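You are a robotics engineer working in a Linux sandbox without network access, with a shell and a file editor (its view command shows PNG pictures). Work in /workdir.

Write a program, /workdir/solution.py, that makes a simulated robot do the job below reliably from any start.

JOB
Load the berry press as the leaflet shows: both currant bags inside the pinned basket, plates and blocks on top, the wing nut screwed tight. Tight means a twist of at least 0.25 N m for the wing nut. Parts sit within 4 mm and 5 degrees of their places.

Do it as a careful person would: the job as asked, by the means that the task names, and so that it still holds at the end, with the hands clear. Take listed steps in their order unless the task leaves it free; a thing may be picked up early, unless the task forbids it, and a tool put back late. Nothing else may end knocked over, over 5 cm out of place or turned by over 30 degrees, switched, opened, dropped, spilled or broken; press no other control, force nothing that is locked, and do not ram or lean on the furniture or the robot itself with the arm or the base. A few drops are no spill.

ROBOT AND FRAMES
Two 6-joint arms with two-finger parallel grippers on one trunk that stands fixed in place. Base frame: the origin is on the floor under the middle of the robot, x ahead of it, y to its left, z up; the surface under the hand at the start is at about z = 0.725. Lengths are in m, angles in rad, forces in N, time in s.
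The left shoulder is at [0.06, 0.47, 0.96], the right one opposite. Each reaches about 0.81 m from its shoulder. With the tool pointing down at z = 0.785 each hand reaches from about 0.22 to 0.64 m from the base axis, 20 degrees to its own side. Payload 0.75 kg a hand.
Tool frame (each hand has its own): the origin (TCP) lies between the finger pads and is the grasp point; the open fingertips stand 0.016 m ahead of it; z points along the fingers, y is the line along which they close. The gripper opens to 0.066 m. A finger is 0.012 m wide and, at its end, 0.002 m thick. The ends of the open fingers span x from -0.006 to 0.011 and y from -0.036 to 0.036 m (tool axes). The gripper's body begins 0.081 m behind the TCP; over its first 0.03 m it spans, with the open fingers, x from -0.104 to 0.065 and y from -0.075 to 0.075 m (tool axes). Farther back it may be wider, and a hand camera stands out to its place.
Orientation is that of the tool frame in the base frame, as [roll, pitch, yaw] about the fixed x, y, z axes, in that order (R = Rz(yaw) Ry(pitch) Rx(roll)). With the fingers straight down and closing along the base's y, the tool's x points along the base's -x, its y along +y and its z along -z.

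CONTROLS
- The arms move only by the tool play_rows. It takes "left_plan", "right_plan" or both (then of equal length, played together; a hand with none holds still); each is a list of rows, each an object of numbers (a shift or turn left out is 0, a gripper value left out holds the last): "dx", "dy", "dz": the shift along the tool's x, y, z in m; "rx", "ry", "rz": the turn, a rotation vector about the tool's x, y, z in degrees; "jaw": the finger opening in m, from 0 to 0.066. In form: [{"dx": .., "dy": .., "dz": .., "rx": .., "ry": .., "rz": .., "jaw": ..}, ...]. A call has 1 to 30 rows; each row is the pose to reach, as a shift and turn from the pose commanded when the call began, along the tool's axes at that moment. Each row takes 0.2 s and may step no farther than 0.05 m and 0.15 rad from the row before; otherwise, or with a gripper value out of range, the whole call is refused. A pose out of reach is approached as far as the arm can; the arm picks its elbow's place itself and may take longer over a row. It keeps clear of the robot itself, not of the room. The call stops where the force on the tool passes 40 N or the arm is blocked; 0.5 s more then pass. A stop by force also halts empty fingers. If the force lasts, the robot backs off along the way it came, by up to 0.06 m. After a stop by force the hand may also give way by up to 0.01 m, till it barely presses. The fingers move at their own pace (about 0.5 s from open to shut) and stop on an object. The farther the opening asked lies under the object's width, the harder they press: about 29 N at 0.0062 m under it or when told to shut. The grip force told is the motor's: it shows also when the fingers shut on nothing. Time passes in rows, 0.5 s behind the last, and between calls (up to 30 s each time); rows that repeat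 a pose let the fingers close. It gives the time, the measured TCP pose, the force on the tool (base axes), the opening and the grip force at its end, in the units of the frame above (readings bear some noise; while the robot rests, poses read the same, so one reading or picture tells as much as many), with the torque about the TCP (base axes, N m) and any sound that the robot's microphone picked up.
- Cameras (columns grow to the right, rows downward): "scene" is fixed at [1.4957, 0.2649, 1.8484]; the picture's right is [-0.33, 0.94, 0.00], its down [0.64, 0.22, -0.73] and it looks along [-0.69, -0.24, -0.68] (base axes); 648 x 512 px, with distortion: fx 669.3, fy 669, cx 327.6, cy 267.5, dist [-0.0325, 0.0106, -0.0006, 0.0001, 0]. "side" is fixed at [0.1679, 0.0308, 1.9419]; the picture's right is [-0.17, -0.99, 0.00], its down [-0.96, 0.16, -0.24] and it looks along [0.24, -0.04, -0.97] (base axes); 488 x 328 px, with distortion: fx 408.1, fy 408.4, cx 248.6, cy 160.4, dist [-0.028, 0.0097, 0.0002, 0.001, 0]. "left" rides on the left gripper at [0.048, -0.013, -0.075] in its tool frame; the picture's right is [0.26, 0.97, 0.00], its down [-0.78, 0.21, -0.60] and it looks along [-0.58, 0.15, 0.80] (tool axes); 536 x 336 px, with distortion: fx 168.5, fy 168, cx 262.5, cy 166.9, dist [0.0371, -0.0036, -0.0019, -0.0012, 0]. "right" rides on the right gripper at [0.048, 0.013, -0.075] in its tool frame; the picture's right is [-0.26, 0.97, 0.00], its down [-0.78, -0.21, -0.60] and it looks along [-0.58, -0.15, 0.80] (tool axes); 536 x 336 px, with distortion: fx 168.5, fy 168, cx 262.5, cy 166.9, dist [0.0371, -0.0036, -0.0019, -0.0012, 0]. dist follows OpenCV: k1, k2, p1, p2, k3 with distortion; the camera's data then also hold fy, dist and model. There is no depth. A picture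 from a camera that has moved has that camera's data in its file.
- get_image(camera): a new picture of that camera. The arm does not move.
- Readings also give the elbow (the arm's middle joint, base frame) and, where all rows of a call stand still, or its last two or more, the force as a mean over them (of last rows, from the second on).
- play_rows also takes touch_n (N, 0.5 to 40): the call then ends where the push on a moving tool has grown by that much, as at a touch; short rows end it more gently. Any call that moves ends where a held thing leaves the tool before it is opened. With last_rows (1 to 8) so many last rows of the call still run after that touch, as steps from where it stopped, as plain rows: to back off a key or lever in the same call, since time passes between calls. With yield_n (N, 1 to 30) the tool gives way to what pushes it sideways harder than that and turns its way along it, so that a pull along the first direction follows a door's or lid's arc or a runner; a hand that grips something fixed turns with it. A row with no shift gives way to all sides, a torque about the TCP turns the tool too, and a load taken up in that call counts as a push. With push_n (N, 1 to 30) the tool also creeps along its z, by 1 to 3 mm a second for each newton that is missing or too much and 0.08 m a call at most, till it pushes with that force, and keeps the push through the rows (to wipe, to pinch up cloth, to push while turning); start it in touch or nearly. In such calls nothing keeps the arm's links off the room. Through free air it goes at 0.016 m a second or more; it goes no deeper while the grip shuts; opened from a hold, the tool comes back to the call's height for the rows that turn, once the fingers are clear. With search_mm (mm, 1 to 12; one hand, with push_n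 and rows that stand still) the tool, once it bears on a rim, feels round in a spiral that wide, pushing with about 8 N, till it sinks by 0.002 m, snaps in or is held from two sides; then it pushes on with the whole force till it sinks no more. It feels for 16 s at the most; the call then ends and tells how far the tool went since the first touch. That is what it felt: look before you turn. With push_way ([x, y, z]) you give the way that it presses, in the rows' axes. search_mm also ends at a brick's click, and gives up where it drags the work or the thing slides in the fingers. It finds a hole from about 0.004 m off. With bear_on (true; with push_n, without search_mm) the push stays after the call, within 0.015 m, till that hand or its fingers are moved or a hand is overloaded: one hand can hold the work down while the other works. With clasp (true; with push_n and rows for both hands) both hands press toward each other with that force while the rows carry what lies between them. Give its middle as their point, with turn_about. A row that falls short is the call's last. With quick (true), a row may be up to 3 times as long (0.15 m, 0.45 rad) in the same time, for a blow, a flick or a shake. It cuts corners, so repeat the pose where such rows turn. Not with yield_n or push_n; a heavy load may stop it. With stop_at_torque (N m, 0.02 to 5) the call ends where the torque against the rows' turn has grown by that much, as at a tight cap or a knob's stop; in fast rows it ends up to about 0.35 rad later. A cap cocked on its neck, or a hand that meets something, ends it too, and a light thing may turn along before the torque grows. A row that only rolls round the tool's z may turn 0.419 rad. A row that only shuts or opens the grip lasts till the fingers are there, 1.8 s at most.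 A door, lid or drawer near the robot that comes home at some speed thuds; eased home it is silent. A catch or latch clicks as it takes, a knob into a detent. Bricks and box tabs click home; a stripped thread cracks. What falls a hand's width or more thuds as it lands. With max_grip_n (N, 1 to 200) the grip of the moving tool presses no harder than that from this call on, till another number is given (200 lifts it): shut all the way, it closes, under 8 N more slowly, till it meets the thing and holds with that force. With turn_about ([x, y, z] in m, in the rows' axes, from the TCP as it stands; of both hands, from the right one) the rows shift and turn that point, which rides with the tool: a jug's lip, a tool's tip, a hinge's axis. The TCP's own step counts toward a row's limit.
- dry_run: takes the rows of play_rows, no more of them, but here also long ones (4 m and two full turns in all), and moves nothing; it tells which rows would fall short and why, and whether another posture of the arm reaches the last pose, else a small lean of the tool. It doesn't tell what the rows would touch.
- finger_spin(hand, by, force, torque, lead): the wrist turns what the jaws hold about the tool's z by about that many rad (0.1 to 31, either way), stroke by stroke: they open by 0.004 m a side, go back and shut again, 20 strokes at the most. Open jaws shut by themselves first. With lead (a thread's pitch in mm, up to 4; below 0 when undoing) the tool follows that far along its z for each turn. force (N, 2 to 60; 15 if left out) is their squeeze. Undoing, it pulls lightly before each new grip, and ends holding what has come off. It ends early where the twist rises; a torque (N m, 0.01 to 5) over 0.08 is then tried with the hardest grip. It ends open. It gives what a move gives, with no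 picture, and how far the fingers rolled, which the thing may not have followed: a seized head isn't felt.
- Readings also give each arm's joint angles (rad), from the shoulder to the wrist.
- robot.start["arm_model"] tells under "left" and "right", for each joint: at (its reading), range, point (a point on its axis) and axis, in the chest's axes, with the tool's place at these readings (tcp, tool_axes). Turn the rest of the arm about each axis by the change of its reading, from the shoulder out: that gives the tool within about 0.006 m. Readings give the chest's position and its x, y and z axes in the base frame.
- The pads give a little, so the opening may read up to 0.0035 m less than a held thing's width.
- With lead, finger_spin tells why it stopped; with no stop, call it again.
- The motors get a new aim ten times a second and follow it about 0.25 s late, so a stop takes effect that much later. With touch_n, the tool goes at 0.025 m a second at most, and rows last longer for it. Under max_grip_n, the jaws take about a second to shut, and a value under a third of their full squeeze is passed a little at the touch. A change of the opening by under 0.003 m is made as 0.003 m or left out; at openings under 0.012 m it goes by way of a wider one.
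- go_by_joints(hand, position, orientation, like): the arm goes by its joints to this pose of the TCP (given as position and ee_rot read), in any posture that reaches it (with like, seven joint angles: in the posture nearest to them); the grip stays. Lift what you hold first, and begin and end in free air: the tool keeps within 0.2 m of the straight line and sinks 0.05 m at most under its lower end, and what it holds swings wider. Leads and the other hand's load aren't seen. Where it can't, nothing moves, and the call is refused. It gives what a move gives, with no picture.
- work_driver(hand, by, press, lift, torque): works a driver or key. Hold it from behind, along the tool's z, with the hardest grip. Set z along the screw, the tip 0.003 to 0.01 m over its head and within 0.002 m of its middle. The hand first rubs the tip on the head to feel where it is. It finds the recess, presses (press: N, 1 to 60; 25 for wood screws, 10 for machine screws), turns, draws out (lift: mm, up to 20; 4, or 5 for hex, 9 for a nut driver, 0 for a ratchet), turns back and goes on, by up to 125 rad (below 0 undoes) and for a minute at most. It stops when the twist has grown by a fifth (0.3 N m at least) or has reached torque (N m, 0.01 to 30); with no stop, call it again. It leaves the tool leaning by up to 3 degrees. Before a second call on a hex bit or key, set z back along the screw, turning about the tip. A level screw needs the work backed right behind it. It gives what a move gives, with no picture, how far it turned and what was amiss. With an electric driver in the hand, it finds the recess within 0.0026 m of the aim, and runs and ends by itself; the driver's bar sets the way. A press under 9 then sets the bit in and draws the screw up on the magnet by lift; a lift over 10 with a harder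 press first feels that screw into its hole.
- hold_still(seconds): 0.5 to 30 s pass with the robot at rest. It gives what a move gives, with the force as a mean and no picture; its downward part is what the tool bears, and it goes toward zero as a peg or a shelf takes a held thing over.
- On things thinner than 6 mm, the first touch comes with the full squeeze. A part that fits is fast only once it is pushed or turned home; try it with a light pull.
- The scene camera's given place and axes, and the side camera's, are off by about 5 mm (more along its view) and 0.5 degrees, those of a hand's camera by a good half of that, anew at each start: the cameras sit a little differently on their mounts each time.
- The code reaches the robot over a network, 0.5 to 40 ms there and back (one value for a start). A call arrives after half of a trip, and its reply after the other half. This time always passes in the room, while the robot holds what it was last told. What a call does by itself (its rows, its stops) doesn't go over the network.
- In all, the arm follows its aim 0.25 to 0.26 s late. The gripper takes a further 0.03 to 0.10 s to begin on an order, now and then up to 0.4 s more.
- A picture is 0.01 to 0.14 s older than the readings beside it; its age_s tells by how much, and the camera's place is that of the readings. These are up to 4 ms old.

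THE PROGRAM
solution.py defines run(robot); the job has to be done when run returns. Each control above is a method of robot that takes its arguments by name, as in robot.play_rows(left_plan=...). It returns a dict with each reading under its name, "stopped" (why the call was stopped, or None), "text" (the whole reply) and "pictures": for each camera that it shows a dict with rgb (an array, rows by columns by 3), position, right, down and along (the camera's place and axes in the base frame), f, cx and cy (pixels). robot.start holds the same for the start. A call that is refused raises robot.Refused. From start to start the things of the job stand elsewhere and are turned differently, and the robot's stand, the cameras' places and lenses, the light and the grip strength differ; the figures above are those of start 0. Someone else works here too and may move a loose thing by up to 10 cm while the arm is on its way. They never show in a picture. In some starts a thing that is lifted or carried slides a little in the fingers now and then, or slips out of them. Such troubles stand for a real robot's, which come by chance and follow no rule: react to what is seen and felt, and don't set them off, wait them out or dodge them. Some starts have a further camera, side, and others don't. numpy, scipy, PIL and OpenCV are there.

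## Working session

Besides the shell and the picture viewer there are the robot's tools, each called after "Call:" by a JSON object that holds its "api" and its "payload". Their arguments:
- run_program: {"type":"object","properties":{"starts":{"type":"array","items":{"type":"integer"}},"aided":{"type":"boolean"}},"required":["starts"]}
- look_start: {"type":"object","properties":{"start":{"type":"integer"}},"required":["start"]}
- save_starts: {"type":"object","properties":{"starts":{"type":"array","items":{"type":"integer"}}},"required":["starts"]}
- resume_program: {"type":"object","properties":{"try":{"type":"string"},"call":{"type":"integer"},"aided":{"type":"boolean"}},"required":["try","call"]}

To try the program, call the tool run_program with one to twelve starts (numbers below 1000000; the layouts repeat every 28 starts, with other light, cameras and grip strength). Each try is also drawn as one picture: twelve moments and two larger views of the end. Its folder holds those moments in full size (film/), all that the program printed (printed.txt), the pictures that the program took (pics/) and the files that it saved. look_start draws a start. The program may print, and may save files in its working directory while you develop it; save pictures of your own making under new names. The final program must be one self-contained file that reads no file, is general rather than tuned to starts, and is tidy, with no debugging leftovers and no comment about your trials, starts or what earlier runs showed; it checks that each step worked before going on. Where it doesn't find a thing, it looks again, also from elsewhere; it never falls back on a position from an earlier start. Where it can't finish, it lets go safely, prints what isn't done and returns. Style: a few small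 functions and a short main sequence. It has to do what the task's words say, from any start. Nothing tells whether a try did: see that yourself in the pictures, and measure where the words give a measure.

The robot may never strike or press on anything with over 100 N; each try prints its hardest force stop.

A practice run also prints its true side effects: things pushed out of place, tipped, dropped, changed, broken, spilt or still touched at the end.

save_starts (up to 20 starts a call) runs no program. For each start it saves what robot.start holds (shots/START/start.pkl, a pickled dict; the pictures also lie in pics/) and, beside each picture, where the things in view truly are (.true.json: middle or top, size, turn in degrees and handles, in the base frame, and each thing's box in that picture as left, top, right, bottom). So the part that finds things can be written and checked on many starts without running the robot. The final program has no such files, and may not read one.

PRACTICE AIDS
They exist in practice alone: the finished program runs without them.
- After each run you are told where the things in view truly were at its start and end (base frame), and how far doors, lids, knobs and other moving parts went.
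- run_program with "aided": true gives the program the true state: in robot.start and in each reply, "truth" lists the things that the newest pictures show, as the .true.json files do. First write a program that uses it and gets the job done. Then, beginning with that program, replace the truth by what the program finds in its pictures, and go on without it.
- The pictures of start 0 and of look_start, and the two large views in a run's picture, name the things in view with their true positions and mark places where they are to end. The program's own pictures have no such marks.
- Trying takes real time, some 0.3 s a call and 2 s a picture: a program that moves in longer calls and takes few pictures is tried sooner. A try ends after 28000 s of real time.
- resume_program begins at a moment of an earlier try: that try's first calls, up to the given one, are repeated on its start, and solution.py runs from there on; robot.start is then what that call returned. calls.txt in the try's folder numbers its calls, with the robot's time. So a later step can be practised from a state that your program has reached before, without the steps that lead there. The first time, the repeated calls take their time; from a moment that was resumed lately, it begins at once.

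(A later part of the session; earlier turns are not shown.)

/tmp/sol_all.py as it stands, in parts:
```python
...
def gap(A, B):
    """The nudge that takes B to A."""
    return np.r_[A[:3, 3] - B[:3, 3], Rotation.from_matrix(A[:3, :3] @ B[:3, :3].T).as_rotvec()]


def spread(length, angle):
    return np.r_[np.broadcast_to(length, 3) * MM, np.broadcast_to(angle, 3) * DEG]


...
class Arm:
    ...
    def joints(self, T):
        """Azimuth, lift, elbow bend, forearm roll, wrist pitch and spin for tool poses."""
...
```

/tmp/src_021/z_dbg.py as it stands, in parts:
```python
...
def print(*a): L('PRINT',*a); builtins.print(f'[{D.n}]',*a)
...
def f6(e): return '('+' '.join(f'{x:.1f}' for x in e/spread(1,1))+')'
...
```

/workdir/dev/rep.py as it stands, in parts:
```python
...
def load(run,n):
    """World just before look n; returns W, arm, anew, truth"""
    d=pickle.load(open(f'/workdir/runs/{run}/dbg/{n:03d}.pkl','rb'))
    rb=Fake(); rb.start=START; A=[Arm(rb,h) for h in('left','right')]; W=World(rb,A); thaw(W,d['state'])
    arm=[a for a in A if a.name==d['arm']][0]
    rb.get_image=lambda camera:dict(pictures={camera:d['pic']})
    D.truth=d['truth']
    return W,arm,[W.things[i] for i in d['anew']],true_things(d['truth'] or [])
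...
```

```bash
cd /workdir; cat src/i_*.py src/k_*.py src/y_*.py src/z_*.py
```

```text
# ---------------------------------------------------------------- the job

FLOOR, THREAD = TABLE + 33.6 * MM, TABLE + 168.4 * MM
SIDES = dict(bag=(0, 1), black=(0,), green=(1,), pin=(0, 1), plate=(0, 1), block=(0, 1), nut=(0,))
SNUG, TIGHT = .2, .5  # Readings in N m, with an allowance for the friction in the wrist.
TURNS = dict(pin=range(0, 360, 20), block=(0, 180), nut=range(0, 360, 20))


def place(world, kind, side):
    """Where a part belongs on the press. Side 1 is the spout's."""
    x, z = dict(pin=(77, 91.3), plate=(0, 106), block=(21, 133.6), nut=(0, 168.4)).get(kind, (0, 33.6))
    press = world.known("press")[0].T
    return flat(*press[:2, 3], heading(press) + side * np.pi) @ shift(x * MM, 0, z * MM)


def seat(world, kind, side, degrees=0):
    """Where to bring a part: as near to its place as the parts that are in allow."""
    placed, T, sign = world.placed, place(world, kind, side), 1 - 2 * side

    def point(name, x=0, y=0, z=0):
        return apply(placed[name].T, MM * np.array([[x, y, z]]))[0]

    if kind == "pin":
        T[:2, 3] = (point(("black", 0), 77 * sign, z=84) + 2 * point(("green", 1), -77 * sign, z=98))[:2] / 3
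    elif kind == "plate":
        T[:2, 3] = (T[:2, 3] + point((("black", 0), ("green", 1))[side], z=90)[:2]) / 2
    elif kind == "block":
        a, b = point(("plate", 0), 21 * sign, 29, 27.6), point(("plate", 1), -21 * sign, 29, 27.6)
        x, _, z = apply(inv(T), (a + b)[None] / 2)[0]
        T = flat(*(T @ shift(x / 2))[:2, 3], np.arctan2(b[0] - a[0], a[1] - b[1]), T[2, 3] + z)
    return T @ turn(z=degrees * DEG)


def badly_seated(world, kind, side):
    thing, goal = world.placed[kind, side], place(world, kind, side)
    marks = thing.mesh.middle[None] if kind in ("pin", "nut") else thing.mesh.foot
    misses = [apply(thing.T, marks) - apply(goal @ turn(z=angle), marks) for angle in (0, np.pi)]
    miss = min(misses, key=norm)
    return norm(miss.mean(0)) > (3.5 + 1.5 * (kind == "pin")) * MM or norm(miss, axis=1).max() > (5.5 + (kind == "bag")) * MM


def look_over(world, arm):
    """Looks at the parts on the press from two sides."""
    for thing in world.placed.values():
        world.loosen(thing, thing.T, spread(1, 1))
    for yaw in (-.8, .8):
        look_at(world, world.known("press")[0].T[:3, 3] + [0, 0, .12], .13, [arm], yaw=yaw)


def review(world, arm, kinds):
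    """Strikes parts of these kinds off the list of those in place, where they sit badly and can be taken again."""
    look_over(world, arm)
    for (kind, side), thing in list(world.placed.items()):
        if kind in kinds and thing.seatings < 3 and badly_seated(world, kind, side):
            if plan(world, thing, seats(world, kind, [side])).thing:
                print(f"The {kind} sits badly and is taken again.")
                del world.placed[kind, side]


def seats(world, kind, sides):
    return [partial(seat, world, kind, side, degrees) for side in sides for degrees in TURNS.get(kind, (0,))]


def install(world):
    """Brings the next part into its place, or to where it can be taken there. Tells whether all parts are in."""
    search(world)
    empty = [(kind, side) for kind in SIDES for side in SIDES[kind] if (kind, side) not in world.placed]
    if not empty:
        return True
    kind = empty[0][0]
    free = seats(world, kind, [side for other, side in empty if other == kind])
    thing = min((t for t in world.known(kind) if t not in world.placed.values()),
                key=lambda t: (t.loose, plan(world, t, free).cost))
    inspect(world, thing)
    move = plan(world, thing, free)
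    if move.thing is None:
        raise Trouble(f"no way to bring the {kind} to its place")
    carry(world, move)
    if move.seat:
        world.placed[kind, move.seat.args[2]] = thing
        thing.seatings += 1
        review(world, move.arm, (kind, "bag"))
    return False


def fork(arm, nut, yaw, height=0.0):
    """The tool's pose with the open fingers astride the nut's hub, leaning as far as the arm's reach demands."""
    x, y, _ = nut.T[:3, 3] - arm.shoulder
    lean = max(1 - .55 / norm((x, y)), 0) / arm.hand
    return pose(nut.T[:3, 3] + [0, 0, .02 + height]) @ turn(lean * y, -lean * x) @ turn(z=yaw) @ DOWN @ pose(-PAD)


def twist(arm, nut, yaw, end):
    """Turns the fork from one heading to another, and in small steps once the nut resists. Tells whether it is tight."""
    try:
        arm.follow([fork(arm, nut, a) for a in np.arange(yaw, end, -5 * DEG)], False, stop_at_torque=SNUG)
    except Trouble:
        end += (heading(arm.true @ DOWN) - end + .2) % (2 * np.pi) - .2
    for k, yaw in enumerate(np.arange(end, end - 40 * DEG, -2 * DEG)):
        arm.follow([fork(arm, nut, yaw)], False)
        torque = arm.reply[arm.name + "_ft_torque"][2]
        if torque > TIGHT or torque < SNUG and k > 1 or arm.margin(arm.true) < .05:
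            break
    return torque > TIGHT


def screw(world):
    """Turns the nut on by half a turn: the open fingers push its wings round. Tells whether it is tight."""
    nut = world.placed["nut", 0]
    arm = min(world.arms, key=lambda arm: norm((nut.T[:3, 3] - arm.shoulder)[:2]))
    spin, yaw = min(((arm.joints(fork(arm, nut, yaw))[5] + 2.7) % (2 * np.pi) - 2.7, yaw)
                    for yaw in heading(nut.T) + np.array([0, np.pi]))
    arm.jaw = .05
    travel(world, arm, fork(arm, nut, yaw, .033))
    world.look(arm)
    arm.line(fork(arm, nut, yaw), free=False)
    if arm.true[2, 3] > fork(arm, nut, yaw)[2, 3] + .008:
        nut.T = nut.T @ turn(z=90 * DEG)
        raise Trouble("the fingers did not get down between the nut's wings")
    tight = twist(arm, nut, yaw, yaw + spin - 2.4)
    yaw = heading(arm.true @ DOWN)
    nut.T = flat(*nut.T[:2, 3], yaw + 59 * DEG, nut.T[2, 3] - .8 * MM)
    world.loosen(nut, nut.T, spread((0, 0, 1), (0, 0, 3)))
    arm.follow(straight(arm.true, fork(arm, nut, yaw + .5)) + straight(fork(arm, nut, yaw + .5), fork(arm, nut, yaw + .5, .033)), False)
    world.look(arm)
    return tight


def persist(world, step, limit):
    """Repeats a step until it tells that it is through, clearing the hands after each trouble."""
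    troubles = 0
    for _ in range(limit):
        try:
            if troubles:
                recover(world)
            if step(world):
                return
            troubles = 0
        except Trouble as trouble:
            troubles += 1
            if troubles > 7:
                raise Failure(trouble)
            print("Trying again:", trouble)
    raise Failure(f"the step '{step.__name__}' does not come to an end")


def in_the_way(world, spot):
    """The things that the press would meet on its way to a spot, and points that cover this way."""
    press = world.known("press")[0]
    outline = apply(press.T, press.mesh.cloud[::25])[:, :2]
    swept = np.concatenate([outline + (spot - press.T[:2, 3]) * t for t in np.linspace(.2, 1, 6)])
    tree = cKDTree(swept)
    return [t for t in world.known() if t is not press
            and tree.query(apply(t.T, t.mesh.cloud[::5])[:, :2], distance_upper_bound=.02)[0].min() < .014], swept


def best_spot(world):
    """Where the press should stand for both arms to work on it, weighed against the effort of getting it there."""
    here = world.known("press")[0].T[:2, 3]

    def cost(spot):
        far = np.array([norm(spot - arm.shoulder[:2]) for arm in world.arms])
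        effort = 0
        if spot is not here:
            blockers = in_the_way(world, spot)[0]
            effort = .7 + 4 * norm(spot - here) + sum(1 if t.kind in GRASPS else np.inf for t in blockers)
        return (((far - .58).clip(0) / .045) ** 2).sum() + (max(far.min() - .575, 0) / .02) ** 2 + effort

    nearest = max(world.extent[0][0] + .065, .37)
    return min([here] + [np.array([nearest + x, y]) for x in np.arange(0, .12, .02) for y in np.arange(-.1, .09, .02)], key=cost)


def drag(world, press, spot):
    """Pinches the tray's rim and pulls the press along the table."""
    way = inv(press.T)[:2, :2] @ (spot - press.T[:2, 3])
    angle = np.arctan2(-way[0], way[1]) / DEG
    rim = [(x, y, z, a, ((a - angle) / 8) ** 2) for x, y, z, a, _ in on_arc(98, 43, angle + np.arange(-15, 16, 5), 1)]
    picks = options(world, press, [press.T], True, grasps(4, rim, range(-40, 41, 10), (-16, -8, 0, 8, 16)))
    ahead = shift(*spot - press.T[:2, 3]) @ press.T
    pick = min(picks, key=lambda o: o.cost + posture_cost(o.arm, ahead @ o.grasp.tool), default=None)
    if pick is None:
        raise Trouble("the press is out of reach")
    arm = pick.arm
    take(world, Move(0, press, arm, pick.grasp, pick.spare, None, None))
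    height, arm.load, lead = arm.true[2, 3], None, 0
    for _ in range(25):
        before, rest = press.T, spot - press.T[:2, 3]
        if norm(rest) < .012 or arm.width < .0005:
            break
        goal = shift(*rest / norm(rest) * (min(norm(rest), .02) + lead), height - arm.true[2, 3]) @ arm.true
        start = arm.true
        arm.line(goal, .01, free=False)
        lead = min(norm((goal - arm.true)[:2, 3]), .04)
        press.T = shift(*(arm.true - start)[:2, 3]) @ before
        world.loosen(press, press.T, spread((4, 4, 0), (0, 0, 5)))
        world.look(arm)
    arm.line(arm.true, free=False)
    press.mishaps.pop()
    let_go(world, arm)


def hemmed_in(world, spot):
    """The parts that could not be taken any more once the basket stands at a spot."""
    later, yaw = copy(world), heading(world.known("press")[0].T)
    later.things = press, black, green = [copy(t) for t in world.known("press", "black", "green")]
    press.T, black.T, green.T = flat(*spot, yaw), flat(*spot, yaw, FLOOR), flat(*spot, yaw + np.pi, FLOOR)
    return [t for t in world.known("pin", "plate", "block", "nut")
            if norm(t.middle[:2] - spot) < .2 and not options(later, t, [t.T], True)]


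def put_aside(world, thing, keep_out):
    inspect(world, thing)
    move = stopover(world, thing, options(world, thing, [thing.T], True), keep_out=keep_out)
    if move.thing is None:
        raise Trouble(f"no room to put the {thing.kind} aside")
    carry(world, move)


def fetch_press(world):
    """One step toward having the press where both arms reach it. Tells whether it is there."""
    search(world)
    press = world.known("press")[0]
    inspect(world, press)
    spot = best_spot(world)
    there = norm(spot - press.T[:2, 3]) < .02
    blockers, swept = in_the_way(world, spot)
    blockers = ([] if there else blockers) + hemmed_in(world, spot)
    if blockers:
        put_aside(world, blockers[0], np.r_[swept, spot + 1.3 * (swept[-len(swept) // 6:] - spot)])
    elif not there:
        drag(world, press, spot)
    return there and not blockers


def job(world):
    survey(world)
    persist(world, fetch_press, 10)
    persist(world, install, 40)
    persist(world, screw, 24)
    look_over(world, world.arms[0])
    for kind, side in world.placed:
        if kind != "nut" and badly_seated(world, kind, side):
            print(f"Not sure that the {kind} sits well.")
    if world.placed["nut", 0].T[2, 3] > THREAD - 7 * MM:
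        print("Not done: the nut is tight, but not down on the blocks.")


def run(robot):
    world = World(robot, [Arm(robot, name) for name in ("left", "right")])
    try:
        job(world)
    except (Failure, Trouble, robot.Refused) as trouble:
        print("Not done:", trouble)
        recover(world)
    for arm in world.arms:
        travel(world, arm, home(arm))


NAME={'berry press':'press','black-banded basket half':'black','green-banded basket half':'green','currant bag':'bag','pressing plate':'plate','pressing block':'block','locking pin':'pin','wing nut':'nut','pin holder':'holder','leaflet':'leaflet'}
def true_pose(t):
    k=NAME[t['name']]; yaw=t['yaw']*DEG
    if k=='pin': return flat(*t['centre'][:2],yaw,t['centre'][2])@turn(x=t.get('tilt',0)*DEG)@shift(z=-.031)
    if k=='leaflet': return flat(*t['centre'][:2],yaw+np.pi/2)@shift(x=-.094)
    return flat(*t['centre'][:2],yaw,t['centre'][2]-t['size'][2]/2)@shift(y=-dict(press=-.0095,black=.027,green=.027,plate=.031,bag=.0315).get(k,0))
def true_things(truth):
    if isinstance(truth,dict): truth=truth.get('things',[])
    return [(NAME[t['name']],true_pose(t),t) for t in truth if t['name'] in NAME]
def overlay(view,bodies,z=2,want=None):
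    im=cv2.resize((view.rgb[...,::-1]*120).clip(0,255).astype('u1'),None,fx=z,fy=z,interpolation=cv2.INTER_CUBIC)
    r=Render(view,bodies)
    for k in (range(len(bodies)) if want is None else want):
        for u in r.edges(k,3).uv: cv2.circle(im,tuple(int(x) for x in (u+.5)*z),1 if z>2.5 else 0,(0,255,0),-1)
    return im


# ================= development harness (not part of the final program)
import pickle, os, time, json, traceback, builtins
np.set_printoptions(suppress=True,precision=2,linewidth=200)
class D: calls=0; n=0; truth=None; pic=None; t0=time.time(); log=None
def L(*a):
    D.log=D.log or open('log.txt','a'); builtins.print(*a,file=D.log,flush=True)
def print(*a): L('PRINT',*a); builtins.print(f'[{D.n}]',*a)
class Spy:
    def __init__(s,r): s.r=r; s.start=r.start; s.Refused=r.Refused
    def __getattr__(s,k):
        f=getattr(s.r,k)
        def g(**kw):
            o=f(**kw); D.calls+=1
            if k=='get_image': D.truth=o.get('truth'); D.pic=o['pictures'][kw['camera']]
            elif o.get('stopped'): L('STOP',k,o['stopped'])
            if k!='get_image' and any(w in o.get('text','').lower() for w in('thud','click','crack','sound')): L('SOUND',[l for l in o['text'].split('\n') if any(w in l.lower() for w in('thud','click','crack','sound'))])
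            return o
        return g
def f6(e): return '('+' '.join(f'{x:.1f}' for x in e/spread(1,1))+')'
def terr(t):
    c=[gap(t.T,P) for k,P,_ in true_things(D.truth or []) if k==t.kind]
    return min(c,key=lambda e:norm(e[:3])) if c else None
_look=World.look
def look(self,arm,anew=()):
    pre=dict(state=freeze(self),arm=arm.name,anew=[self.things.index(t) for t in anew])
    v=_look(self,arm,anew); D.n+=1; os.makedirs('dbg',exist_ok=True)
    pre.update(pic=D.pic,truth=D.truth); pickle.dump(pre,open(f'dbg/{D.n:03d}.pkl','wb'))
    cv2.imwrite(f'dbg/{D.n:03d}.jpg',overlay(v,self.bodies(arm,self.known()),2)[:620])
    s=' '.join(f"{'*' if t is arm.load else ''}{t.kind[:3]}:{t.fit:.2f}" for t in self.known() if t.fit is not None and (t.clear or t is arm.load or norm((t.middle-arm.true[:3,3])[:2])<.08))
    L(f'{D.n:3d} c{D.calls} {time.time()-D.t0:.0f}s {arm.name[0]}',((arm.true[:3,3]-[0,0,TABLE])*1000).round().astype(int),f'w{arm.width*1000:.1f}',s,
      *(['hand',f6(gap(arm.in_hand,D.hand0))] if arm.load and hasattr(D,'hand0') else []),*(['goal',f6(gap(arm.load.T,D.goal()))] if arm.load and getattr(D,'goal',None) else []))
    return v
World.look=look
def freeze(w):
    return dict(P=w.P.copy(),hints=[tuple(h) for h in w.hints],extent=w.extent,placed={k:w.things.index(t) for k,t in w.placed.items()},calls=D.calls,n=D.n,
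      things=[{k:copy(v) for k,v in vars(t).items() if k!='mesh'} for t in w.things],
      arms=[{k:(w.things.index(v) if k=='load' and v else copy(v)) for k,v in vars(a).items() if k not in('robot','reply')} for a in w.arms])
def thaw(w,s):
    w.P,w.extent,w.hints=s['P'],s['extent'],[Hint(*h) for h in s['hints']]; w.placed={k:w.things[i] for k,i in s['placed'].items()}
    for t,d in zip(w.things,s['things']): vars(t).update(d)
    for a,d in zip(w.arms,s['arms']):
        vars(a).update(d); a.load=None if d['load'] is None else w.things[d['load']]
def traced(name,say=None,save=False):
    f=globals().get(name)
    def g(*a,**k):
        if save: pickle.dump(freeze(a[0]),open(f'state_{D.calls}.pkl','wb'))
        L('>>',name,f'c{D.calls}',say(*a,**k) if say else ''); return f(*a,**k)
    g.__name__=name
    if f: globals()[name]=g
def say_move(w,m):
    D.hand0=inv(m.grasp.tool); D.goal=None; t=m.thing.T@m.grasp.tool
    return f"{m.thing.kind} {m.arm.name} cost {m.cost:.1f} seat {m.seat and m.seat.args[2:]} contact {apply(m.grasp.tool,PAD[None])[0]*1000} toolz {m.grasp.tool[:3,2].round(2).tolist()} spare {m.spare} rough {m.grasp.rough}"
def say_lower(w,a,goal,way): D.goal=goal; return ''
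def report(w):
    P=[T for k,T,_ in true_things(D.truth or []) if k=='press']
    return ' '.join(f'{k[0]}{k[1]}:'+(f6(gap(inv(P[0])@min([T for kk,T,_ in true_things(D.truth) if kk==t.kind],key=lambda T:norm((T-t.T)[:3,3])),inv(w.things[0].T)@t.T)) if P and terr(t) is not None else '')+'est'+f6(gap(inv(w.things[0].T)@t.T,np.eye(4))) for k,t in list(w.placed.items())[-1:])
traced('install',None,True); traced('fetch_press',None,True); traced('screw',None,True); traced('review'); traced('take',say_move); traced('lower',say_lower); traced('let_go'); traced('drag',lambda w,p,s:(s*1000,p.T[:2,3]*1000)); traced('recover')
_twist=twist
def twist(arm,nut,yaw,end):
    f=arm.follow
    def g(*a,**k):
        try: f(*a,**k)
        finally: L('   yaw %.0f j6 %.2f'%(heading(arm.true@DOWN)/DEG,arm.joints(arm.read)[5]),'tq',arm.reply[arm.name+'_ft_torque'][2],'z %.1f'%((arm.true[2,3]-nut.T[2,3])*1e3))
    arm.follow=g
    try: return _twist(arm,nut,yaw,end)
    finally: del arm.follow; L('   nut',f6(gap(nut.T,shift(z=TABLE))),[(t['centre'],t['yaw']) for k,T,t in true_things(D.truth or []) if k=='nut'])
_bad=badly_seated
def badly_seated(w,kind,side):
    t=w.placed[kind,side]; r=_bad(w,kind,side); P=[T for k,T,_ in true_things(D.truth or []) if k=='press']; tr=[(T,tt) for k,T,tt in true_things(D.truth or []) if k==kind]
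    s=''
    if P and tr:
        T,tt=min(tr,key=lambda T:norm(apply(T[0],t.mesh.middle[None])[0]-t.middle)); s='true'+f6(gap(inv(P[0])@T,np.eye(4)))+f" tilt {tt.get('tilt')}"
    L('   seat',kind,side,'BAD' if r else 'ok','est'+f6(gap(inv(w.things[0].T)@t.T,np.eye(4))),s); return r
_run,_survey=run,survey
RESUME=None
def survey(w):
    if RESUME:
        s=pickle.load(open(RESUME,'rb')); thaw(w,s); D.calls,D.n=s['calls'],s['n']
        for a in w.arms: a.note(w.robot.start) if a.name+'_position' in w.robot.start else None
    else: _survey(w); L('survey',*[t.kind+f6(terr(t)) for t in w.known() if terr(t) is not None])
def run(robot):
    try: _run(Spy(robot))
    except Exception: print(traceback.format_exc()[-900:])
    L('END',f'{time.time()-D.t0:.0f}s')
```

```bash
cd /workdir; ls runs | tail -15; ls runs/022_start131; ./lg runs/022_start131 74 90 full; cat lg; cat dev/rep.py; cat dev/fin.py; cat dev/ed.py
```

```text
021_start117
021_start118
021_start119
022_start120
022_start121
022_start122
022_start123
022_start124
022_start125
022_start126
022_start127
022_start128
022_start129
022_start130
022_start131
calls.txt
dbg
film
film.png
log.txt
pics
printed.txt
solution.py
state_161.pkl
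state_164.pkl
state_191.pkl
state_201.pkl
state_211.pkl
state_256.pkl
state_275.pkl
state_301.pkl
state_338.pkl
state_375.pkl
state_405.pkl
state_435.pkl
state_467.pkl
state_50.pkl
state_503.pkl
state_534.pkl
state_561.pkl
state_593.pkl
state_604.pkl
state_615.pkl
state_626.pkl
state_637.pkl
state_648.pkl
state_659.pkl
state_670.pkl
state_681.pkl
state_692.pkl
state_703.pkl
state_714.pkl
state_725.pkl
state_73.pkl
state_96.pkl
#!/bin/bash
# lg RUN FROM TO : compact log between look numbers
awk -v a=$2 -v b=$3 '/^ *[0-9]+ c[0-9]/{n=$1} n>=a && n<=b' /workdir/runs/$1/log.txt | sed -E 's/ c[0-9]+ [0-9]+s//; s/  +/ /g; s/0\.([0-9][0-9])( |$)/.\1\2/g' | { if [ -z "$4" ]; then sed -E 's/ (pre|bla|gre|bag|pla|blo|nut|pin|hol|lea):\.?[0-9.]+//g'; else cat; fi; } | cut -c1-${W:-170}
from lib import *
exec(open('/workdir/src/z_dbg.py').read().split('def freeze')[0].split('_look=World.look')[0].replace("def print(*a)","def _p(*a)"))
exec('def freeze'+open('/workdir/src/z_dbg.py').read().split('def freeze')[1].split('def traced')[0])
class Fake: pass
START=pickle.load(open('/workdir/shots/0/start.pkl','rb'))
def load(run,n):
    """World just before look n; returns W, arm, anew, truth"""
    d=pickle.load(open(f'/workdir/runs/{run}/dbg/{n:03d}.pkl','rb'))
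    rb=Fake(); rb.start=START; A=[Arm(rb,h) for h in('left','right')]; W=World(rb,A); thaw(W,d['state'])
    arm=[a for a in A if a.name==d['arm']][0]
    rb.get_image=lambda camera:dict(pictures={camera:d['pic']})
    D.truth=d['truth']
    return W,arm,[W.things[i] for i in d['anew']],true_things(d['truth'] or [])
def trace_identify(W,TT):
    ident=W.identify
    def identify(*a):
        f=ident(*a)
        if f.T is not None:
            m=apply(f.T,SHAPES[f.kind].middle[None])[0]; d=min([(norm((apply(P,SHAPES[k].middle[None])[0]-m)[:2]),k) for k,P,_ in TT] or [(0,'')])
            print('   id',f.kind,m[:2].round(3),round(f.score,2),round(f.gain),f.whole,'near',d[1],round(d[0]*1000))
        return f
    W.identify=identify
def crop(view,bodies,centre,radius,z=4):
    part=view.window(centre,radius); return overlay(part,bodies,z)
def chain(run,n0,n1,each):
    """replays looks n0..n1 with the present code; load is set as in the recorded states"""
    W,arm,anew,TT=load(run,n0)
    for n in range(n0,n1+1):
        W2,a2,anew,TT=load(run,n); arm=[a for a in W.arms if a.name==a2.name][0]
        arm.read,arm.width,arm.robot=a2.read,a2.width,a2.robot
        if a2.load and not arm.load:
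            arm.load=W.things[W2.things.index(a2.load)]; each('grip',W,arm,a2,TT)
        if not a2.load and arm.load: W.loosen(arm.load,arm.load.T,spread(1.5,2)); arm.load=None
        v=W.look(arm,[W.things[W2.things.index(t)] for t in anew]); each(n,W,arm,v,TT)
def truth_of(t,TT):
    c=[(T,tt) for k,T,tt in TT if k==t.kind]
    return min(c,key=lambda T:norm((T[0]-t.T)[:3,3])) if c else (None,None)
from rep import *
import sys,glob
def rel(TT):
    P=[T for k,T,_ in TT if k=='press']
    if not P: return 'no press'
    out=[]
    for k,T,t in sorted(TT,key=lambda x:list(COUNTS).index(x[0])):
        R=inv(P[0])@T
        if k in('press','leaflet','holder') or norm(R[:2,3])>.1: continue
        y=(t['yaw']-heading(P[0])/DEG+90)%180-90
        c=apply(inv(P[0]),np.array([t['centre']]))[0]*1000
        out.append(f"{k[:3]}({R[0,3]*1000:.0f},{R[1,3]*1000:.0f},{c[2]:.0f};{y:.0f},{t.get('tilt',0):.0f})")
    return ' '.join(out)
if __name__=='__main__':
    run=sys.argv[1]
    ns=sorted(int(f[-7:-4]) for f in glob.glob(f'runs/{run}/dbg/*.pkl'))
    for n in ([int(a) for a in sys.argv[2:]] or ns[-1:]):
        d=pickle.load(open(f'runs/{run}/dbg/{n:03d}.pkl','rb')); print(n,rel(true_things(d['truth'])))
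def sub(f,a,b,cnt=1):
    f=f if '/' in f else __import__('glob').glob('/workdir/src/'+f+'_*.py')[0]
    s=open(f).read(); assert a in s,(f,a); open(f,'w').write(s.replace(a,b,cnt))
def between(f,a,b,new):
    f=f if '/' in f else __import__('glob').glob('/workdir/src/'+f+'_*.py')[0]
    s=open(f).read(); i=s.index(a); j=s.index(b,i) if b else len(s); open(f,'w').write(s[:i]+new+s[j:])awk: fatal: cannot open file `/workdir/runs/runs/022_start131/log.txt' for reading: No such file or directory
```

```bash
cd /workdir; ./lg 022_start131 70 90; sed -n 1,6p runs/022_start131/calls.txt | cut -c1-300; awk '/^ *(7[4-9]|8[0-9]) c/{print $1,$2}' runs/022_start131/log.txt | tr '\n' ' '
```

```text
 70 l [345 180 114] w58.7
 71 l [346 180 82] w58.7
 72 l [345 181 89] w42.5 *bag:.53 hand (0.1 0.4 1.0 -0.1 -0.3 0.0)
>> lower c175 
 73 l [383 7 184] w42.5 *bag:.61 hand (0.1 0.3 0.9 -0.1 -0.2 0.0) goal (-14.7 5.8 85.3 0.8 0.4 0.0)
 74 l [394 3 123] w42.5 *bag:.66 hand (0.1 0.3 0.9 -0.1 -0.2 0.0) goal (-3.7 2.0 25.1 0.6 0.1 -0.1)
 75 l [396 3 109] w42.5 *bag:.61 hand (0.1 0.3 0.9 -0.1 -0.2 0.0) goal (-0.8 1.0 10.7 0.2 -0.1 -0.4)
 76 l [397 2 97] w42.5 *bag:.57 hand (0.1 0.2 0.9 -0.1 -0.2 0.0) goal (0.0 0.4 -1.1 0.1 0.0 -0.1)
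>> let_go c183 
 77 l [397 3 146] w52.6
>> review c186 
 78 l [396 -3 247] w65.5
 79 l [400 1 246] w65.5
 seat bag 1 ok est(-0.7 -0.1 32.4 -0.5 -0.1 179.8) true(-1.1 -0.5 34.5 0.0 0.0 180.0) tilt 0
>> install c191 
 80 r [ 535 -215 203] w65.9
>> take c194 bag right cost 2.6 seat (0, 0) contact [18. 29.53 55. ] toolz [-0.34, 0.05, -0.94] spare 0.016 rough False
 81 r [ 504 -225 117] w59.0
 82 r [ 510 -230 90] w58.3
PRINT Trying again: the fingers did not get round the bag
>> recover c199 
>> let_go c199 
>> install c201 
 83 r [ 533 -213 203] w65.9
>> take c203 bag right cost 3.1 seat (0, 0) contact [24. 28.38 55. ] toolz [-0.41, 0.09, -0.91] spare 0.016 rough False
 84 r [ 484 -220 115] w59.0
 85 r [ 491 -224 87] w58.3
PRINT Trying again: the fingers did not get round the bag
>> recover c209 
>> let_go c209 
>> install c211 
 86 r [ 483 -198 182] w65.9
 87 r [ 492 -216 189] w65.9 
 88 l [260 94 252] w65.5
 89 l [377 105 251] w65.5
 90 l [464 118 249] w65.5
1 1.7 s go_by_joints
2 3.4 s go_by_joints
3 9.0 s play_rows
4 9.0 s get_image
5 17.6 s play_rows
6 17.6 s get_image
74 c179 75 c181 76 c183 77 c186 78 c189 79 c191 80 c194 81 c196 82 c198 83 c203 84 c206 85 c208 86 c214 87 c217 88 c222 89 c224 
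```

```bash
cd /workdir; cat > dev/sr.py <<'E'
from rep import *
import sys
run=sys.argv[1]
for n in range(int(sys.argv[2]),int(sys.argv[3])+1):
    W,arm,anew,TT=load(run,n)
    print(n,W.arms[0].name,' | '.join(f"{a.name[0]} read {(a.read[:3,3]*1000).round()} s-r {f6(gap(a.sent,a.read))} q {a.joints(a.read).round(2)}" for a in W.arms if a is arm or len(sys.argv)>4))
E
./py dev/sr.py 022_start131 30 90 | cut -c1-200; sed -n 150,215p runs/022_start131/calls.txt | tr '\n' ';'
```

```text
30 left l read [325. 188. 843.] s-r (5.2 -4.2 16.2 -1.7 -1.9 0.1) q [-0.8   1.03  1.68 -0.04  0.97 -0.8 ]
31 left l read [493.  75. 988.] s-r (3.2 0.2 8.7 -0.7 -0.9 0.2) q [-0.75  0.82  0.86  0.05  1.13 -0.74]
32 left l read [367.  53. 890.] s-r (-0.9 -1.5 4.5 -0.6 -0.1 -0.0) q [-0.94  0.71  0.94  0.01  1.36 -0.96]
33 left r read [358.  40. 802.] s-r (0.0 4.4 8.5 1.0 -0.5 -0.2) q [1.03 0.36 0.59 0.03 1.28 2.24]
34 left r read [354.  41. 771.] s-r (-0.3 2.9 4.4 0.5 -0.7 -0.1) q [1.04 0.32 0.61 0.03 1.22 2.25]
35 left r read [353.  38. 773.] s-r (4.0 10.8 35.2 3.0 -1.6 0.2) q [1.04 0.33 0.62 0.02 1.24 2.27]
36 left r read [ 374. -216.  783.] s-r (1.4 0.9 1.1 0.2 -0.1 -0.0) q [0.66 0.92 1.76 0.05 0.65 2.52]
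37 left r read [ 375. -214.  760.] s-r (3.0 5.4 3.8 0.6 -0.7 0.4) q [0.67 0.86 1.74 0.06 0.61 2.52]
38 left r read [ 376. -213.  750.] s-r (1.7 4.1 1.9 0.5 -0.3 0.4) q [0.67 0.83 1.74 0.06 0.58 2.52]
39 left r read [ 378. -211.  801.] s-r (5.0 5.2 16.9 1.3 -1.7 -0.0) q [0.67 0.95 1.73 0.04 0.71 2.53]
40 left l read [493.  75. 988.] s-r (2.0 -2.0 9.6 -1.1 -1.2 -0.1) q [-0.76  0.82  0.86  0.06  1.12 -0.74]
41 left r read [466.   2. 823.] s-r (-0.6 2.4 4.9 0.6 -0.5 0.4) q [0.79 0.39 0.61 0.23 1.13 2.25]
42 left r read [465.   2. 792.] s-r (1.9 1.2 5.2 0.9 -0.5 0.2) q [0.79 0.36 0.64 0.24 1.06 2.23]
43 left r read [459.  -2. 776.] s-r (-10.3 13.0 25.1 1.3 -0.6 1.3) q [0.8  0.4  0.79 0.27 0.92 2.2 ]
44 left r read [442. -11. 777.] s-r (-15.3 15.1 23.1 1.6 -0.3 1.1) q [0.81 0.48 0.96 0.27 0.8  2.2 ]
45 left r read [419. -18. 777.] s-r (-14.3 14.6 22.0 1.6 -0.4 1.2) q [0.84 0.57 1.13 0.27 0.69 2.22]
46 left r read [398. -23. 778.] s-r (-16.4 14.9 20.5 1.7 -0.2 1.2) q [0.87 0.63 1.26 0.27 0.59 2.26]
47 left r read [378. -24. 779.] s-r (-17.1 14.1 18.8 1.4 -0.4 2.1) q [0.91 0.68 1.36 0.24 0.5  2.34]
48 left r read [359. -23. 780.] s-r (-18.9 15.7 18.0 1.5 -0.4 2.3) q [0.95 0.71 1.44 0.19 0.43 2.45]
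49 left r read [342. -19. 781.] s-r (-21.8 16.7 17.0 1.2 -0.8 3.1) q [1.   0.74 1.49 0.11 0.37 2.61]
50 left r read [325. -10. 781.] s-r (-23.2 18.2 17.4 1.7 -0.9 3.4) q [ 1.05  0.74  1.51 -0.03  0.35  2.84]
51 left r read [314.   2. 782.] s-r (-27.4 19.5 4.5 0.3 -0.7 4.5) q [ 1.1   0.73  1.49 -0.17  0.36  3.08]
52 left r read [314.   2. 782.] s-r (-46.1 27.9 4.9 0.5 -1.5 1.1) q [ 1.09  0.73  1.49 -0.13  0.35  3.07]
53 left r read [314.   1. 782.] s-r (-54.3 33.1 5.0 1.2 -1.2 1.2) q [ 1.09  0.73  1.48 -0.12  0.37  3.08]
54 left r read [314.   1. 781.] s-r (-53.9 32.2 5.5 1.0 -1.1 0.4) q [ 1.09  0.73  1.48 -0.09  0.37  3.06]
55 left r read [314.   1. 781.] s-r (-54.1 32.2 5.8 1.3 -1.0 0.4) q [ 1.09  0.73  1.47 -0.07  0.39  3.05]
56 left r read [314.   1. 781.] s-r (-54.0 32.0 5.7 1.4 -0.7 0.2) q [ 1.09  0.73  1.46 -0.07  0.4   3.05]
57 left r read [314.   1. 781.] s-r (-54.7 31.5 6.0 1.2 -0.4 0.0) q [ 1.08  0.73  1.46 -0.07  0.4   3.04]
58 left r read [314.  -0. 781.] s-r (-54.1 32.1 6.0 1.3 -0.5 -0.1) q [ 1.08  0.73  1.46 -0.06  0.41  3.03]
59 left r read [314.  -0. 781.] s-r (-54.1 31.9 6.1 1.3 -0.5 -0.0) q [ 1.08  0.73  1.46 -0.06  0.41  3.03]
60 left r read [315.  -1. 781.] s-r (-54.6 32.5 6.0 1.3 -0.5 -0.1) q [ 1.08  0.73  1.46 -0.06  0.42  3.02]
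61 left r read [315.  -1. 781.] s-r (-54.0 32.2 6.0 1.3 -0.6 -0.2) q [ 1.08  0.73  1.45 -0.05  0.43  3.  ]
62 left r read [315.  -1. 781.] s-r (-54.0 32.3 5.5 1.3 -0.6 -0.0) q [ 1.08  0.72  1.45 -0.04  0.44  2.99]
63 left r read [315.  -1. 781.] s-r (-53.8 32.5 5.5 1.5 -0.4 0.1) q [ 1.08  0.72  1.44 -0.05  0.45  3.  ]
64 left r read [315.  -1. 782.] s-r (-54.0 31.8 5.2 1.1 -0.6 0.2) q [ 1.08  0.72  1.44 -0.04  0.45  3.  ]
65 left r read [315.  -1. 782.] s-r (-54.2 31.5 5.3 1.1 -0.3 0.0) q [ 1.08  0.72  1.44 -0.04  0.45  2.99]
66 left r read [315.  -1. 782.] s-r (-54.1 31.8 5.1 1.3 -0.6 0.1) q [ 1.08  0.72  1.43 -0.04  0.46  2.99]
67 left r read [315.  -1. 782.] s-r (-54.0 32.1 5.1 1.3 -0.5 0.0) q [ 1.08  0.72  1.43 -0.04  0.47  2.99]
68 left r read [ 426.  -46. 1006.] s-r (-38.0 17.4 12.2 1.3 -2.0 -0.5) q [ 0.89  0.71  0.56 -0.09  1.56  0.35]
69 left l read [328. 185. 933.] s-r (2.4 -3.2 4.5 -0.5 -0.6 -0.0) q [-0.82  1.18  1.56  0.01  1.21 -0.84]
70 left l read [343. 186. 840.] s-r (3.5 -2.6 4.6 -0.6 -0.4 -0.1) q [-0.68  0.78  1.32 -0.22  1.43 -0.49]
71 left l read [344. 186. 809.] s-r (0.9 -0.9 1.5 -0.4 -0.1 0.0) q [-0.68  0.72  1.33 -0.22  1.36 -0.48]
72 left l read [343. 187. 815.] s-r (7.0 -5.8 21.4 -2.0 -2.3 0.1) q [-0.68  0.73  1.32 -0.22  1.39 -0.48]
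73 left l read [382.  12. 908.] s-r (-0.4 -3.1 7.0 -1.3 -0.4 -0.2) q [-0.83  0.72  0.96 -0.41  1.18 -1.95]
74 left l read [392.   8. 848.] s-r (2.3 -2.3 7.3 -1.2 -0.5 0.0) q [-0.82  0.62  0.98 -0.43  1.07 -1.87]
75 left l read [395.   8. 833.] s-r (2.1 -2.4 7.7 -1.1 -0.3 0.4) q [-0.81  0.59  0.98 -0.45  1.04 -1.85]
76 left l read [396.   7. 822.] s-r (2.4 -2.0 5.3 -1.0 -0.5 0.3) q [-0.81  0.57  0.98 -0.46  1.01 -1.84]
77 left l read [396.   9. 870.] s-r (5.0 -4.5 30.9 -2.6 -2.1 0.1) q [-0.81  0.64  0.94 -0.42  1.12 -1.89]
78 left l read [396.   3. 970.] s-r (0.1 -1.5 29.4 -2.4 -1.9 -0.3) q [-0.97  0.8   0.87  0.08  1.18 -0.21]
79 left l read [401.   7. 970.] s-r (2.2 -0.6 8.2 -0.9 -0.5 0.2) q [-0.95  0.72  0.71  0.06  1.35 -1.78]
80 left r read [ 533. -211.  927.] s-r (-39.8 20.8 11.5 1.4 -2.0 -0.7) q [ 0.52  0.65  0.71 -0.04  1.53  0.5 ]
81 left r read [ 502. -218.  841.] s-r (-35.4 22.8 24.6 2.1 -3.4 -0.6) q [ 0.55  0.88  1.47 -0.13  0.65  0.26]
82 left r read [ 507. -222.  814.] s-r (-44.3 24.4 -0.5 0.6 -0.9 -0.3) q [ 0.54  0.83  1.49 -0.14  0.57  0.25]
83 left r read [ 532. -209.  928.] s-r (-39.1 18.7 11.4 1.2 -1.9 -0.6) q [ 0.52  0.66  0.72 -0.05  1.52  0.51]
84 left r read [ 482. -210.  840.] s-r (-35.7 22.7 22.5 2.0 -3.2 -0.5) q [ 0.59  0.94  1.62 -0.22  0.49 -2.76]
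85 left r read [ 489. -213.  812.] s-r (-45.3 25.4 -1.0 0.5 -0.8 0.3) q [ 0.58  0.88  1.62 -0.29  0.41 -2.7 ]
86 left r read [ 482. -188.  911.] s-r (2.4 13.5 28.7 30.9 21.6 -94.4) q [ 0.74  1.03  1.54 -0.65  0.71 -0.55]
87 left r read [ 490. -204.  916.] s-r (-2.9 27.8 46.1 48.9 33.3 -138.0) q [ 0.62  1.14  1.79 -0.86  0.22 -1.19]
88 left l read [260. 101. 976.] s-r (0.4 -4.6 5.3 -0.8 -0.5 -0.2) q [-1.08  1.14  1.34  0.01  1.37 -0.5 ]
89 left l read [377. 111. 976.] s-r (2.3 -0.9 6.0 -0.9 -0.5 0.6) q [-0.85  0.92  1.01  0.01  1.5  -1.47]
90 left l read [462. 125. 973.] s-r (2.4 -1.0 6.8 -0.6 -0.7 -0.2) q [-0.72  0.86  0.94  0.03  1.34 -0.15]
150 347.0 s get_image;151 350.3 s play_rows;152 350.3 s get_image;153 353.6 s play_rows;154 353.6 s get_image;155 356.9 s play_rows;156 356.9 s get_image;157 360.2 s play_rows;158 360.2 s get_image;159 361.5 s play_rows;160 363.7 s play_rows;161 365.4 s play_rows;162 372.4 s play_rows;163 375.1 s play_rows;164 375.2 s get_image;165 384.1 s play_rows;166 388.6 s play_rows;167 388.6 s get_image;168 393.0 s play_rows;169 393.0 s get_image;170 394.8 s play_rows;171 394.8 s get_image;172 396.3 s play_rows;173 397.6 s play_rows;174 399.2 s play_rows;175 399.2 s get_image;176 405.9 s play_rows;177 406.0 s get_image;178 408.8 s play_rows;179 408.8 s get_image;180 410.4 s play_rows;181 410.4 s get_image;182 411.9 s play_rows;183 411.9 s get_image;184 413.8 s play_rows;185 415.6 s play_rows;186 415.6 s get_image;187 422.5 s play_rows;188 423.4 s play_rows;189 423.5 s get_image;190 430.0 s play_rows;191 430.1 s get_image;192 437.0 s play_rows;193 442.1 s play_rows;194 442.2 s get_image;195 447.6 s play_rows;196 447.6 s get_image;197 450.0 s play_rows;198 450.1 s get_image;199 452.4 s play_rows;200 453.7 s play_rows;201 455.7 s play_rows;202 460.8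 s play_rows;203 460.9 s get_image;204 469.0 s play_rows;205 473.6 s play_rows;206 473.6 s get_image;207 475.6 s play_rows;208 475.6 s get_image;209 477.9 s play_rows;210 479.3 s play_rows;211 481.2 s play_rows;212 484.0 s play_rows;213 490.6 s play_rows;214 490.6 s get_image;215 494.4 s play_rows;
```

```bash
cd /workdir; ./lg 022_start126 84 96; ./py dev/sr.py 022_start126 84 96 | cut -c1-200; cat > dev/sr2.py <<'E'
from rep import *
import sys,glob
for run in sys.argv[1:]:
    out=[]
    for f in sorted(glob.glob(f'runs/{run}/dbg/*.pkl')):
        d=pickle.load(open(f,'rb')); a=d['state']['arms'][d['arm']=='right']
        e=gap(a['sent'],a['read'])/spread(1,1)
        out.append((int(f[-7:-4]),norm(e[:2]),e[2],norm(e[3:])))
    o=np.array(out); print(run,'h',np.percentile(o[:,1],[50,90]).round(),'big',[(int(n),round(h),round(z),round(r)) for n,h,z,r in o if h>17 or r>7][:14])
E
./py dev/sr2.py $(ls runs | grep '^02[12]_')
```

```text
 84 r [406 -42 108] w41.1 *bag:.57 hand (-2.5 -0.8 2.4 0.3 -0.3 0.3) goal (3.9 3.1 8.8 0.7 -0.9 0.0)
 85 r [406 -41 108] w40.9 *bag:.57 hand (-5.6 -1.0 1.7 0.4 -3.1 0.6) goal (2.0 2.8 8.2 -0.3 1.7 -0.4)
 86 r [405 -40 107] w40.9 *bag:.47 hand (-5.6 -1.0 1.7 0.4 -3.1 0.6) goal (3.3 6.0 8.5 1.4 -0.5 -0.2)
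PRINT Trying again: the bag does not go down into its place
>> recover c212 
>> lower c212 
 87 r [554 -33 94] w40.9 *bag:.57 hand (-9.1 -1.0 0.5 0.3 -7.2 0.5) goal (-1.8 -5.8 26.4 -4.5 1.3 0.6)
 88 r [553 -32 76] w40.7 *bag:.58 hand (-9.1 -1.0 0.5 0.3 -7.2 0.5) goal (-1.1 0.2 10.2 -0.1 -0.4 0.4)
 89 r [554 -32 65] w40.7 *bag:.61 hand (-9.1 -1.0 0.5 0.3 -7.2 0.5) goal (-0.4 0.1 -0.3 0.0 0.0 0.1)
>> let_go c220 
>> install c222 
 90 l [546 66 195] w65.6
>> take c226 bag left cost 2.9 seat (1, 0) contact [-24. 28.38 55. ] toolz [0.69, 0.15, -0.71] spare 0.016 rough False
 91 l [594 48 112] w58.5
 92 l [598 52 116] w58.5
PRINT Trying again: the fingers did not get round the bag
>> recover c232 
>> let_go c232 
PRINT Trying again: the left arm was stopped: it fell short
>> recover c235 
>> let_go c235 
>> install c237 
 93 l [509 44 200] w65.6
>> take c240 bag right cost 3.3 seat (1, 0) contact [24. 28.38 55. ] toolz [-0.49, 0.1, -0.87] spare 0.016 rough False
 94 r [553 -34 115] w58.7
 95 r [553 -33 83] w58.7
 96 r [550 -34 80] w40.3 *bag:.44 hand (2.3 0.1 -1.6 0.1 0.1 0.2)
>> lower c250 
84 left r read [407. -50. 829.] s-r (-2.1 0.0 -4.1 0.1 0.4 0.0) q [ 0.95  0.8   1.44 -0.44  0.49 -2.5 ]
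85 left r read [408. -49. 828.] s-r (1.3 2.2 0.7 0.2 -0.2 0.2) q [ 0.95  0.8   1.44 -0.43  0.49 -2.5 ]
86 left r read [408. -47. 828.] s-r (1.9 1.2 1.8 0.0 -0.3 0.2) q [ 0.96  0.81  1.48 -0.55  0.42 -2.38]
87 left r read [547. -38. 811.] s-r (5.8 3.2 15.3 1.5 -0.9 -0.8) q [0.65 0.4  0.72 0.36 0.84 2.38]
88 left r read [544. -35. 793.] s-r (5.3 0.4 8.3 0.7 -0.5 -0.7) q [0.64 0.41 0.84 0.51 0.69 2.23]
89 left r read [545. -35. 782.] s-r (6.6 2.4 10.8 1.1 -1.2 -0.5) q [0.64 0.39 0.83 0.52 0.68 2.23]
90 left l read [542.  61. 920.] s-r (-34.0 -23.7 11.3 -0.9 -2.1 0.9) q [-0.7   0.61  0.72 -0.    1.03 -0.62]
91 left l read [589.  43. 835.] s-r (-26.3 -21.3 16.1 -1.4 -3.2 -0.7) q [-0.5   0.14  0.22 -0.72  1.17  1.21]
92 left l read [593.  46. 839.] s-r (-28.2 -31.4 10.0 -2.1 -4.9 -2.2) q [-0.49  0.14  0.21 -0.72  1.18  1.21]
93 left l read [505.  39. 925.] s-r (1.6 -2.2 30.6 -2.1 -1.9 -0.0) q [-0.79  0.68  0.84  0.07  0.97 -0.74]
94 left r read [547. -40. 833.] s-r (2.7 6.2 10.1 1.1 -1.1 -0.1) q [0.65 0.41 0.64 0.3  0.96 2.46]
95 left r read [546. -39. 800.] s-r (1.8 4.1 5.1 0.4 -0.5 0.0) q [0.65 0.36 0.67 0.32 0.88 2.43]
96 left r read [544. -40. 798.] s-r (9.5 8.9 48.4 3.0 -3.6 -0.0) q [0.65 0.36 0.66 0.3  0.91 2.46]
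021_start112 h [ 3. 10.] big [(34, 20, 29, 3), (35, 34, 29, 4), (36, 35, 28, 4), (37, 34, 28, 4), (38, 38, 7, 3), (39, 47, 7, 4), (40, 42, 7, 4), (41, 44, 7, 4), (42, 45, 8, 5), (43, 52, 7, 4), (44, 37, 31, 4)]
021_start113 h [2. 6.] big [(19, 22, 7, 2), (20, 38, 6, 3), (21, 41, 6, 3), (22, 41, 6, 3), (23, 45, 6, 4), (24, 35, 7, 3)]
021_start114 h [3. 9.] big [(27, 18, 28, 2), (28, 24, 27, 2), (29, 24, 26, 2), (30, 25, 25, 3), (31, 25, 24, 3), (32, 25, 23, 3), (33, 27, 23, 3), (34, 27, 23, 3), (35, 28, 5, 2), (36, 31, 5, 4), (37, 25, 5, 3)]
021_start115 h [2. 6.] big []
021_start116 h [2. 4.] big [(31, 20, 23, 3), (32, 37, 22, 3), (33, 34, 22, 3), (34, 33, 22, 3), (35, 37, 8, 3), (36, 42, 8, 4), (37, 36, 7, 3), (38, 44, 7, 4), (39, 52, 7, 5), (40, 46, 6, 4), (41, 44, 1, 3), (42, 47, 4, 3), (43, 41, -3, 3), (44, 41, -5, 3)]
021_start117 h [2. 7.] big [(43, 23, 8, 2), (44, 36, 9, 3), (45, 40, 9, 4), (46, 38, 9, 3), (47, 38, 10, 3), (48, 39, 10, 3), (49, 34, 31, 4), (50, 21, 26, 3)]
021_start118 h [3. 7.] big [(19, 22, 23, 3), (20, 29, 23, 3), (21, 27, 25, 3), (22, 34, 4, 3), (23, 34, 3, 3), (24, 32, 3, 3)]
021_start119 h [2. 6.] big [(20, 18, 20, 2), (21, 22, 19, 2)]
022_start120 h [2. 9.] big [(28, 24, 25, 2), (29, 25, 23, 2), (30, 25, 22, 3), (31, 28, 22, 3), (32, 28, 21, 3), (33, 30, 5, 3), (34, 36, 4, 4), (35, 40, 4, 4)]
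022_start121 h [ 3. 10.] big [(34, 21, 9, 3), (35, 34, 9, 4), (36, 40, 9, 4), (37, 43, 10, 4), (38, 35, 26, 4)]
022_start122 h [2. 8.] big [(18, 17, 27, 2), (19, 24, 26, 2), (20, 25, 24, 2), (21, 27, 23, 2), (22, 27, 22, 3), (23, 30, 22, 3), (24, 29, 5, 3), (25, 37, 6, 4), (26, 28, 5, 3)]
022_start123 h [3. 8.] big [(28, 18, 25, 2), (29, 25, 24, 2), (30, 25, 23, 2), (31, 26, 22, 3), (32, 28, 21, 3), (33, 32, 21, 3), (34, 37, 8, 3), (35, 37, 8, 3), (36, 39, 8, 4)]
022_start124 h [2. 7.] big [(18, 18, 24, 2), (19, 27, 24, 3), (20, 29, 23, 2), (21, 29, 22, 3), (22, 30, 21, 3), (23, 34, 8, 3), (24, 36, 8, 3)]
022_start125 h [2. 7.] big [(21, 17, 19, 2), (22, 25, 6, 3)]
022_start126 h [ 4. 12.] big [(34, 24, 26, 2), (35, 22, 24, 2), (36, 24, 22, 2), (37, 25, 22, 3), (38, 27, 20, 3), (39, 28, 20, 4), (40, 30, 4, 3), (41, 51, 4, 1), (42, 62, 5, 2), (43, 62, 5, 2), (44, 62, 5, 2), (45, 61, 4, 2), (46, 62, 4, 2), (47, 62, 4, 2)]
022_start127 h [3. 7.] big [(19, 20, 25, 2), (20, 20, 24, 2), (21, 22, 23, 2), (22, 24, 22, 2), (23, 28, 22, 3), (24, 32, 7, 4), (25, 26, 21, 3)]
022_start128 h [ 4. 41.] big [(42, 18, 30, 2), (43, 24, 28, 2), (44, 26, 27, 2), (45, 25, 26, 3), (46, 28, 25, 3), (47, 29, 24, 3), (48, 29, 24, 4), (49, 33, 5, 4), (50, 39, 5, 4), (51, 27, 4, 3), (52, 37, 5, 4), (87, 44, 4, 4), (88, 43, 2, 5), (89, 38, 4, 4)]
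022_start129 h [2. 6.] big []
022_start130 h [2. 8.] big [(27, 23, 27, 3), (28, 36, 27, 4), (29, 39, 8, 3), (30, 27, 8, 2), (31, 40, 7, 3), (32, 42, 7, 4), (33, 39, 8, 3), (34, 47, 8, 4), (35, 44, 10, 3)]
022_start131 h [ 3. 25.] big [(44, 21, 23, 2), (45, 20, 22, 2), (46, 22, 20, 2), (47, 22, 19, 2), (48, 25, 18, 3), (49, 27, 17, 3), (50, 29, 17, 4), (51, 34, 5, 5), (52, 54, 5, 2), (53, 64, 5, 2), (54, 63, 6, 2), (55, 63, 6, 2), (56, 63, 6, 2), (57, 63, 6, 1)]
```

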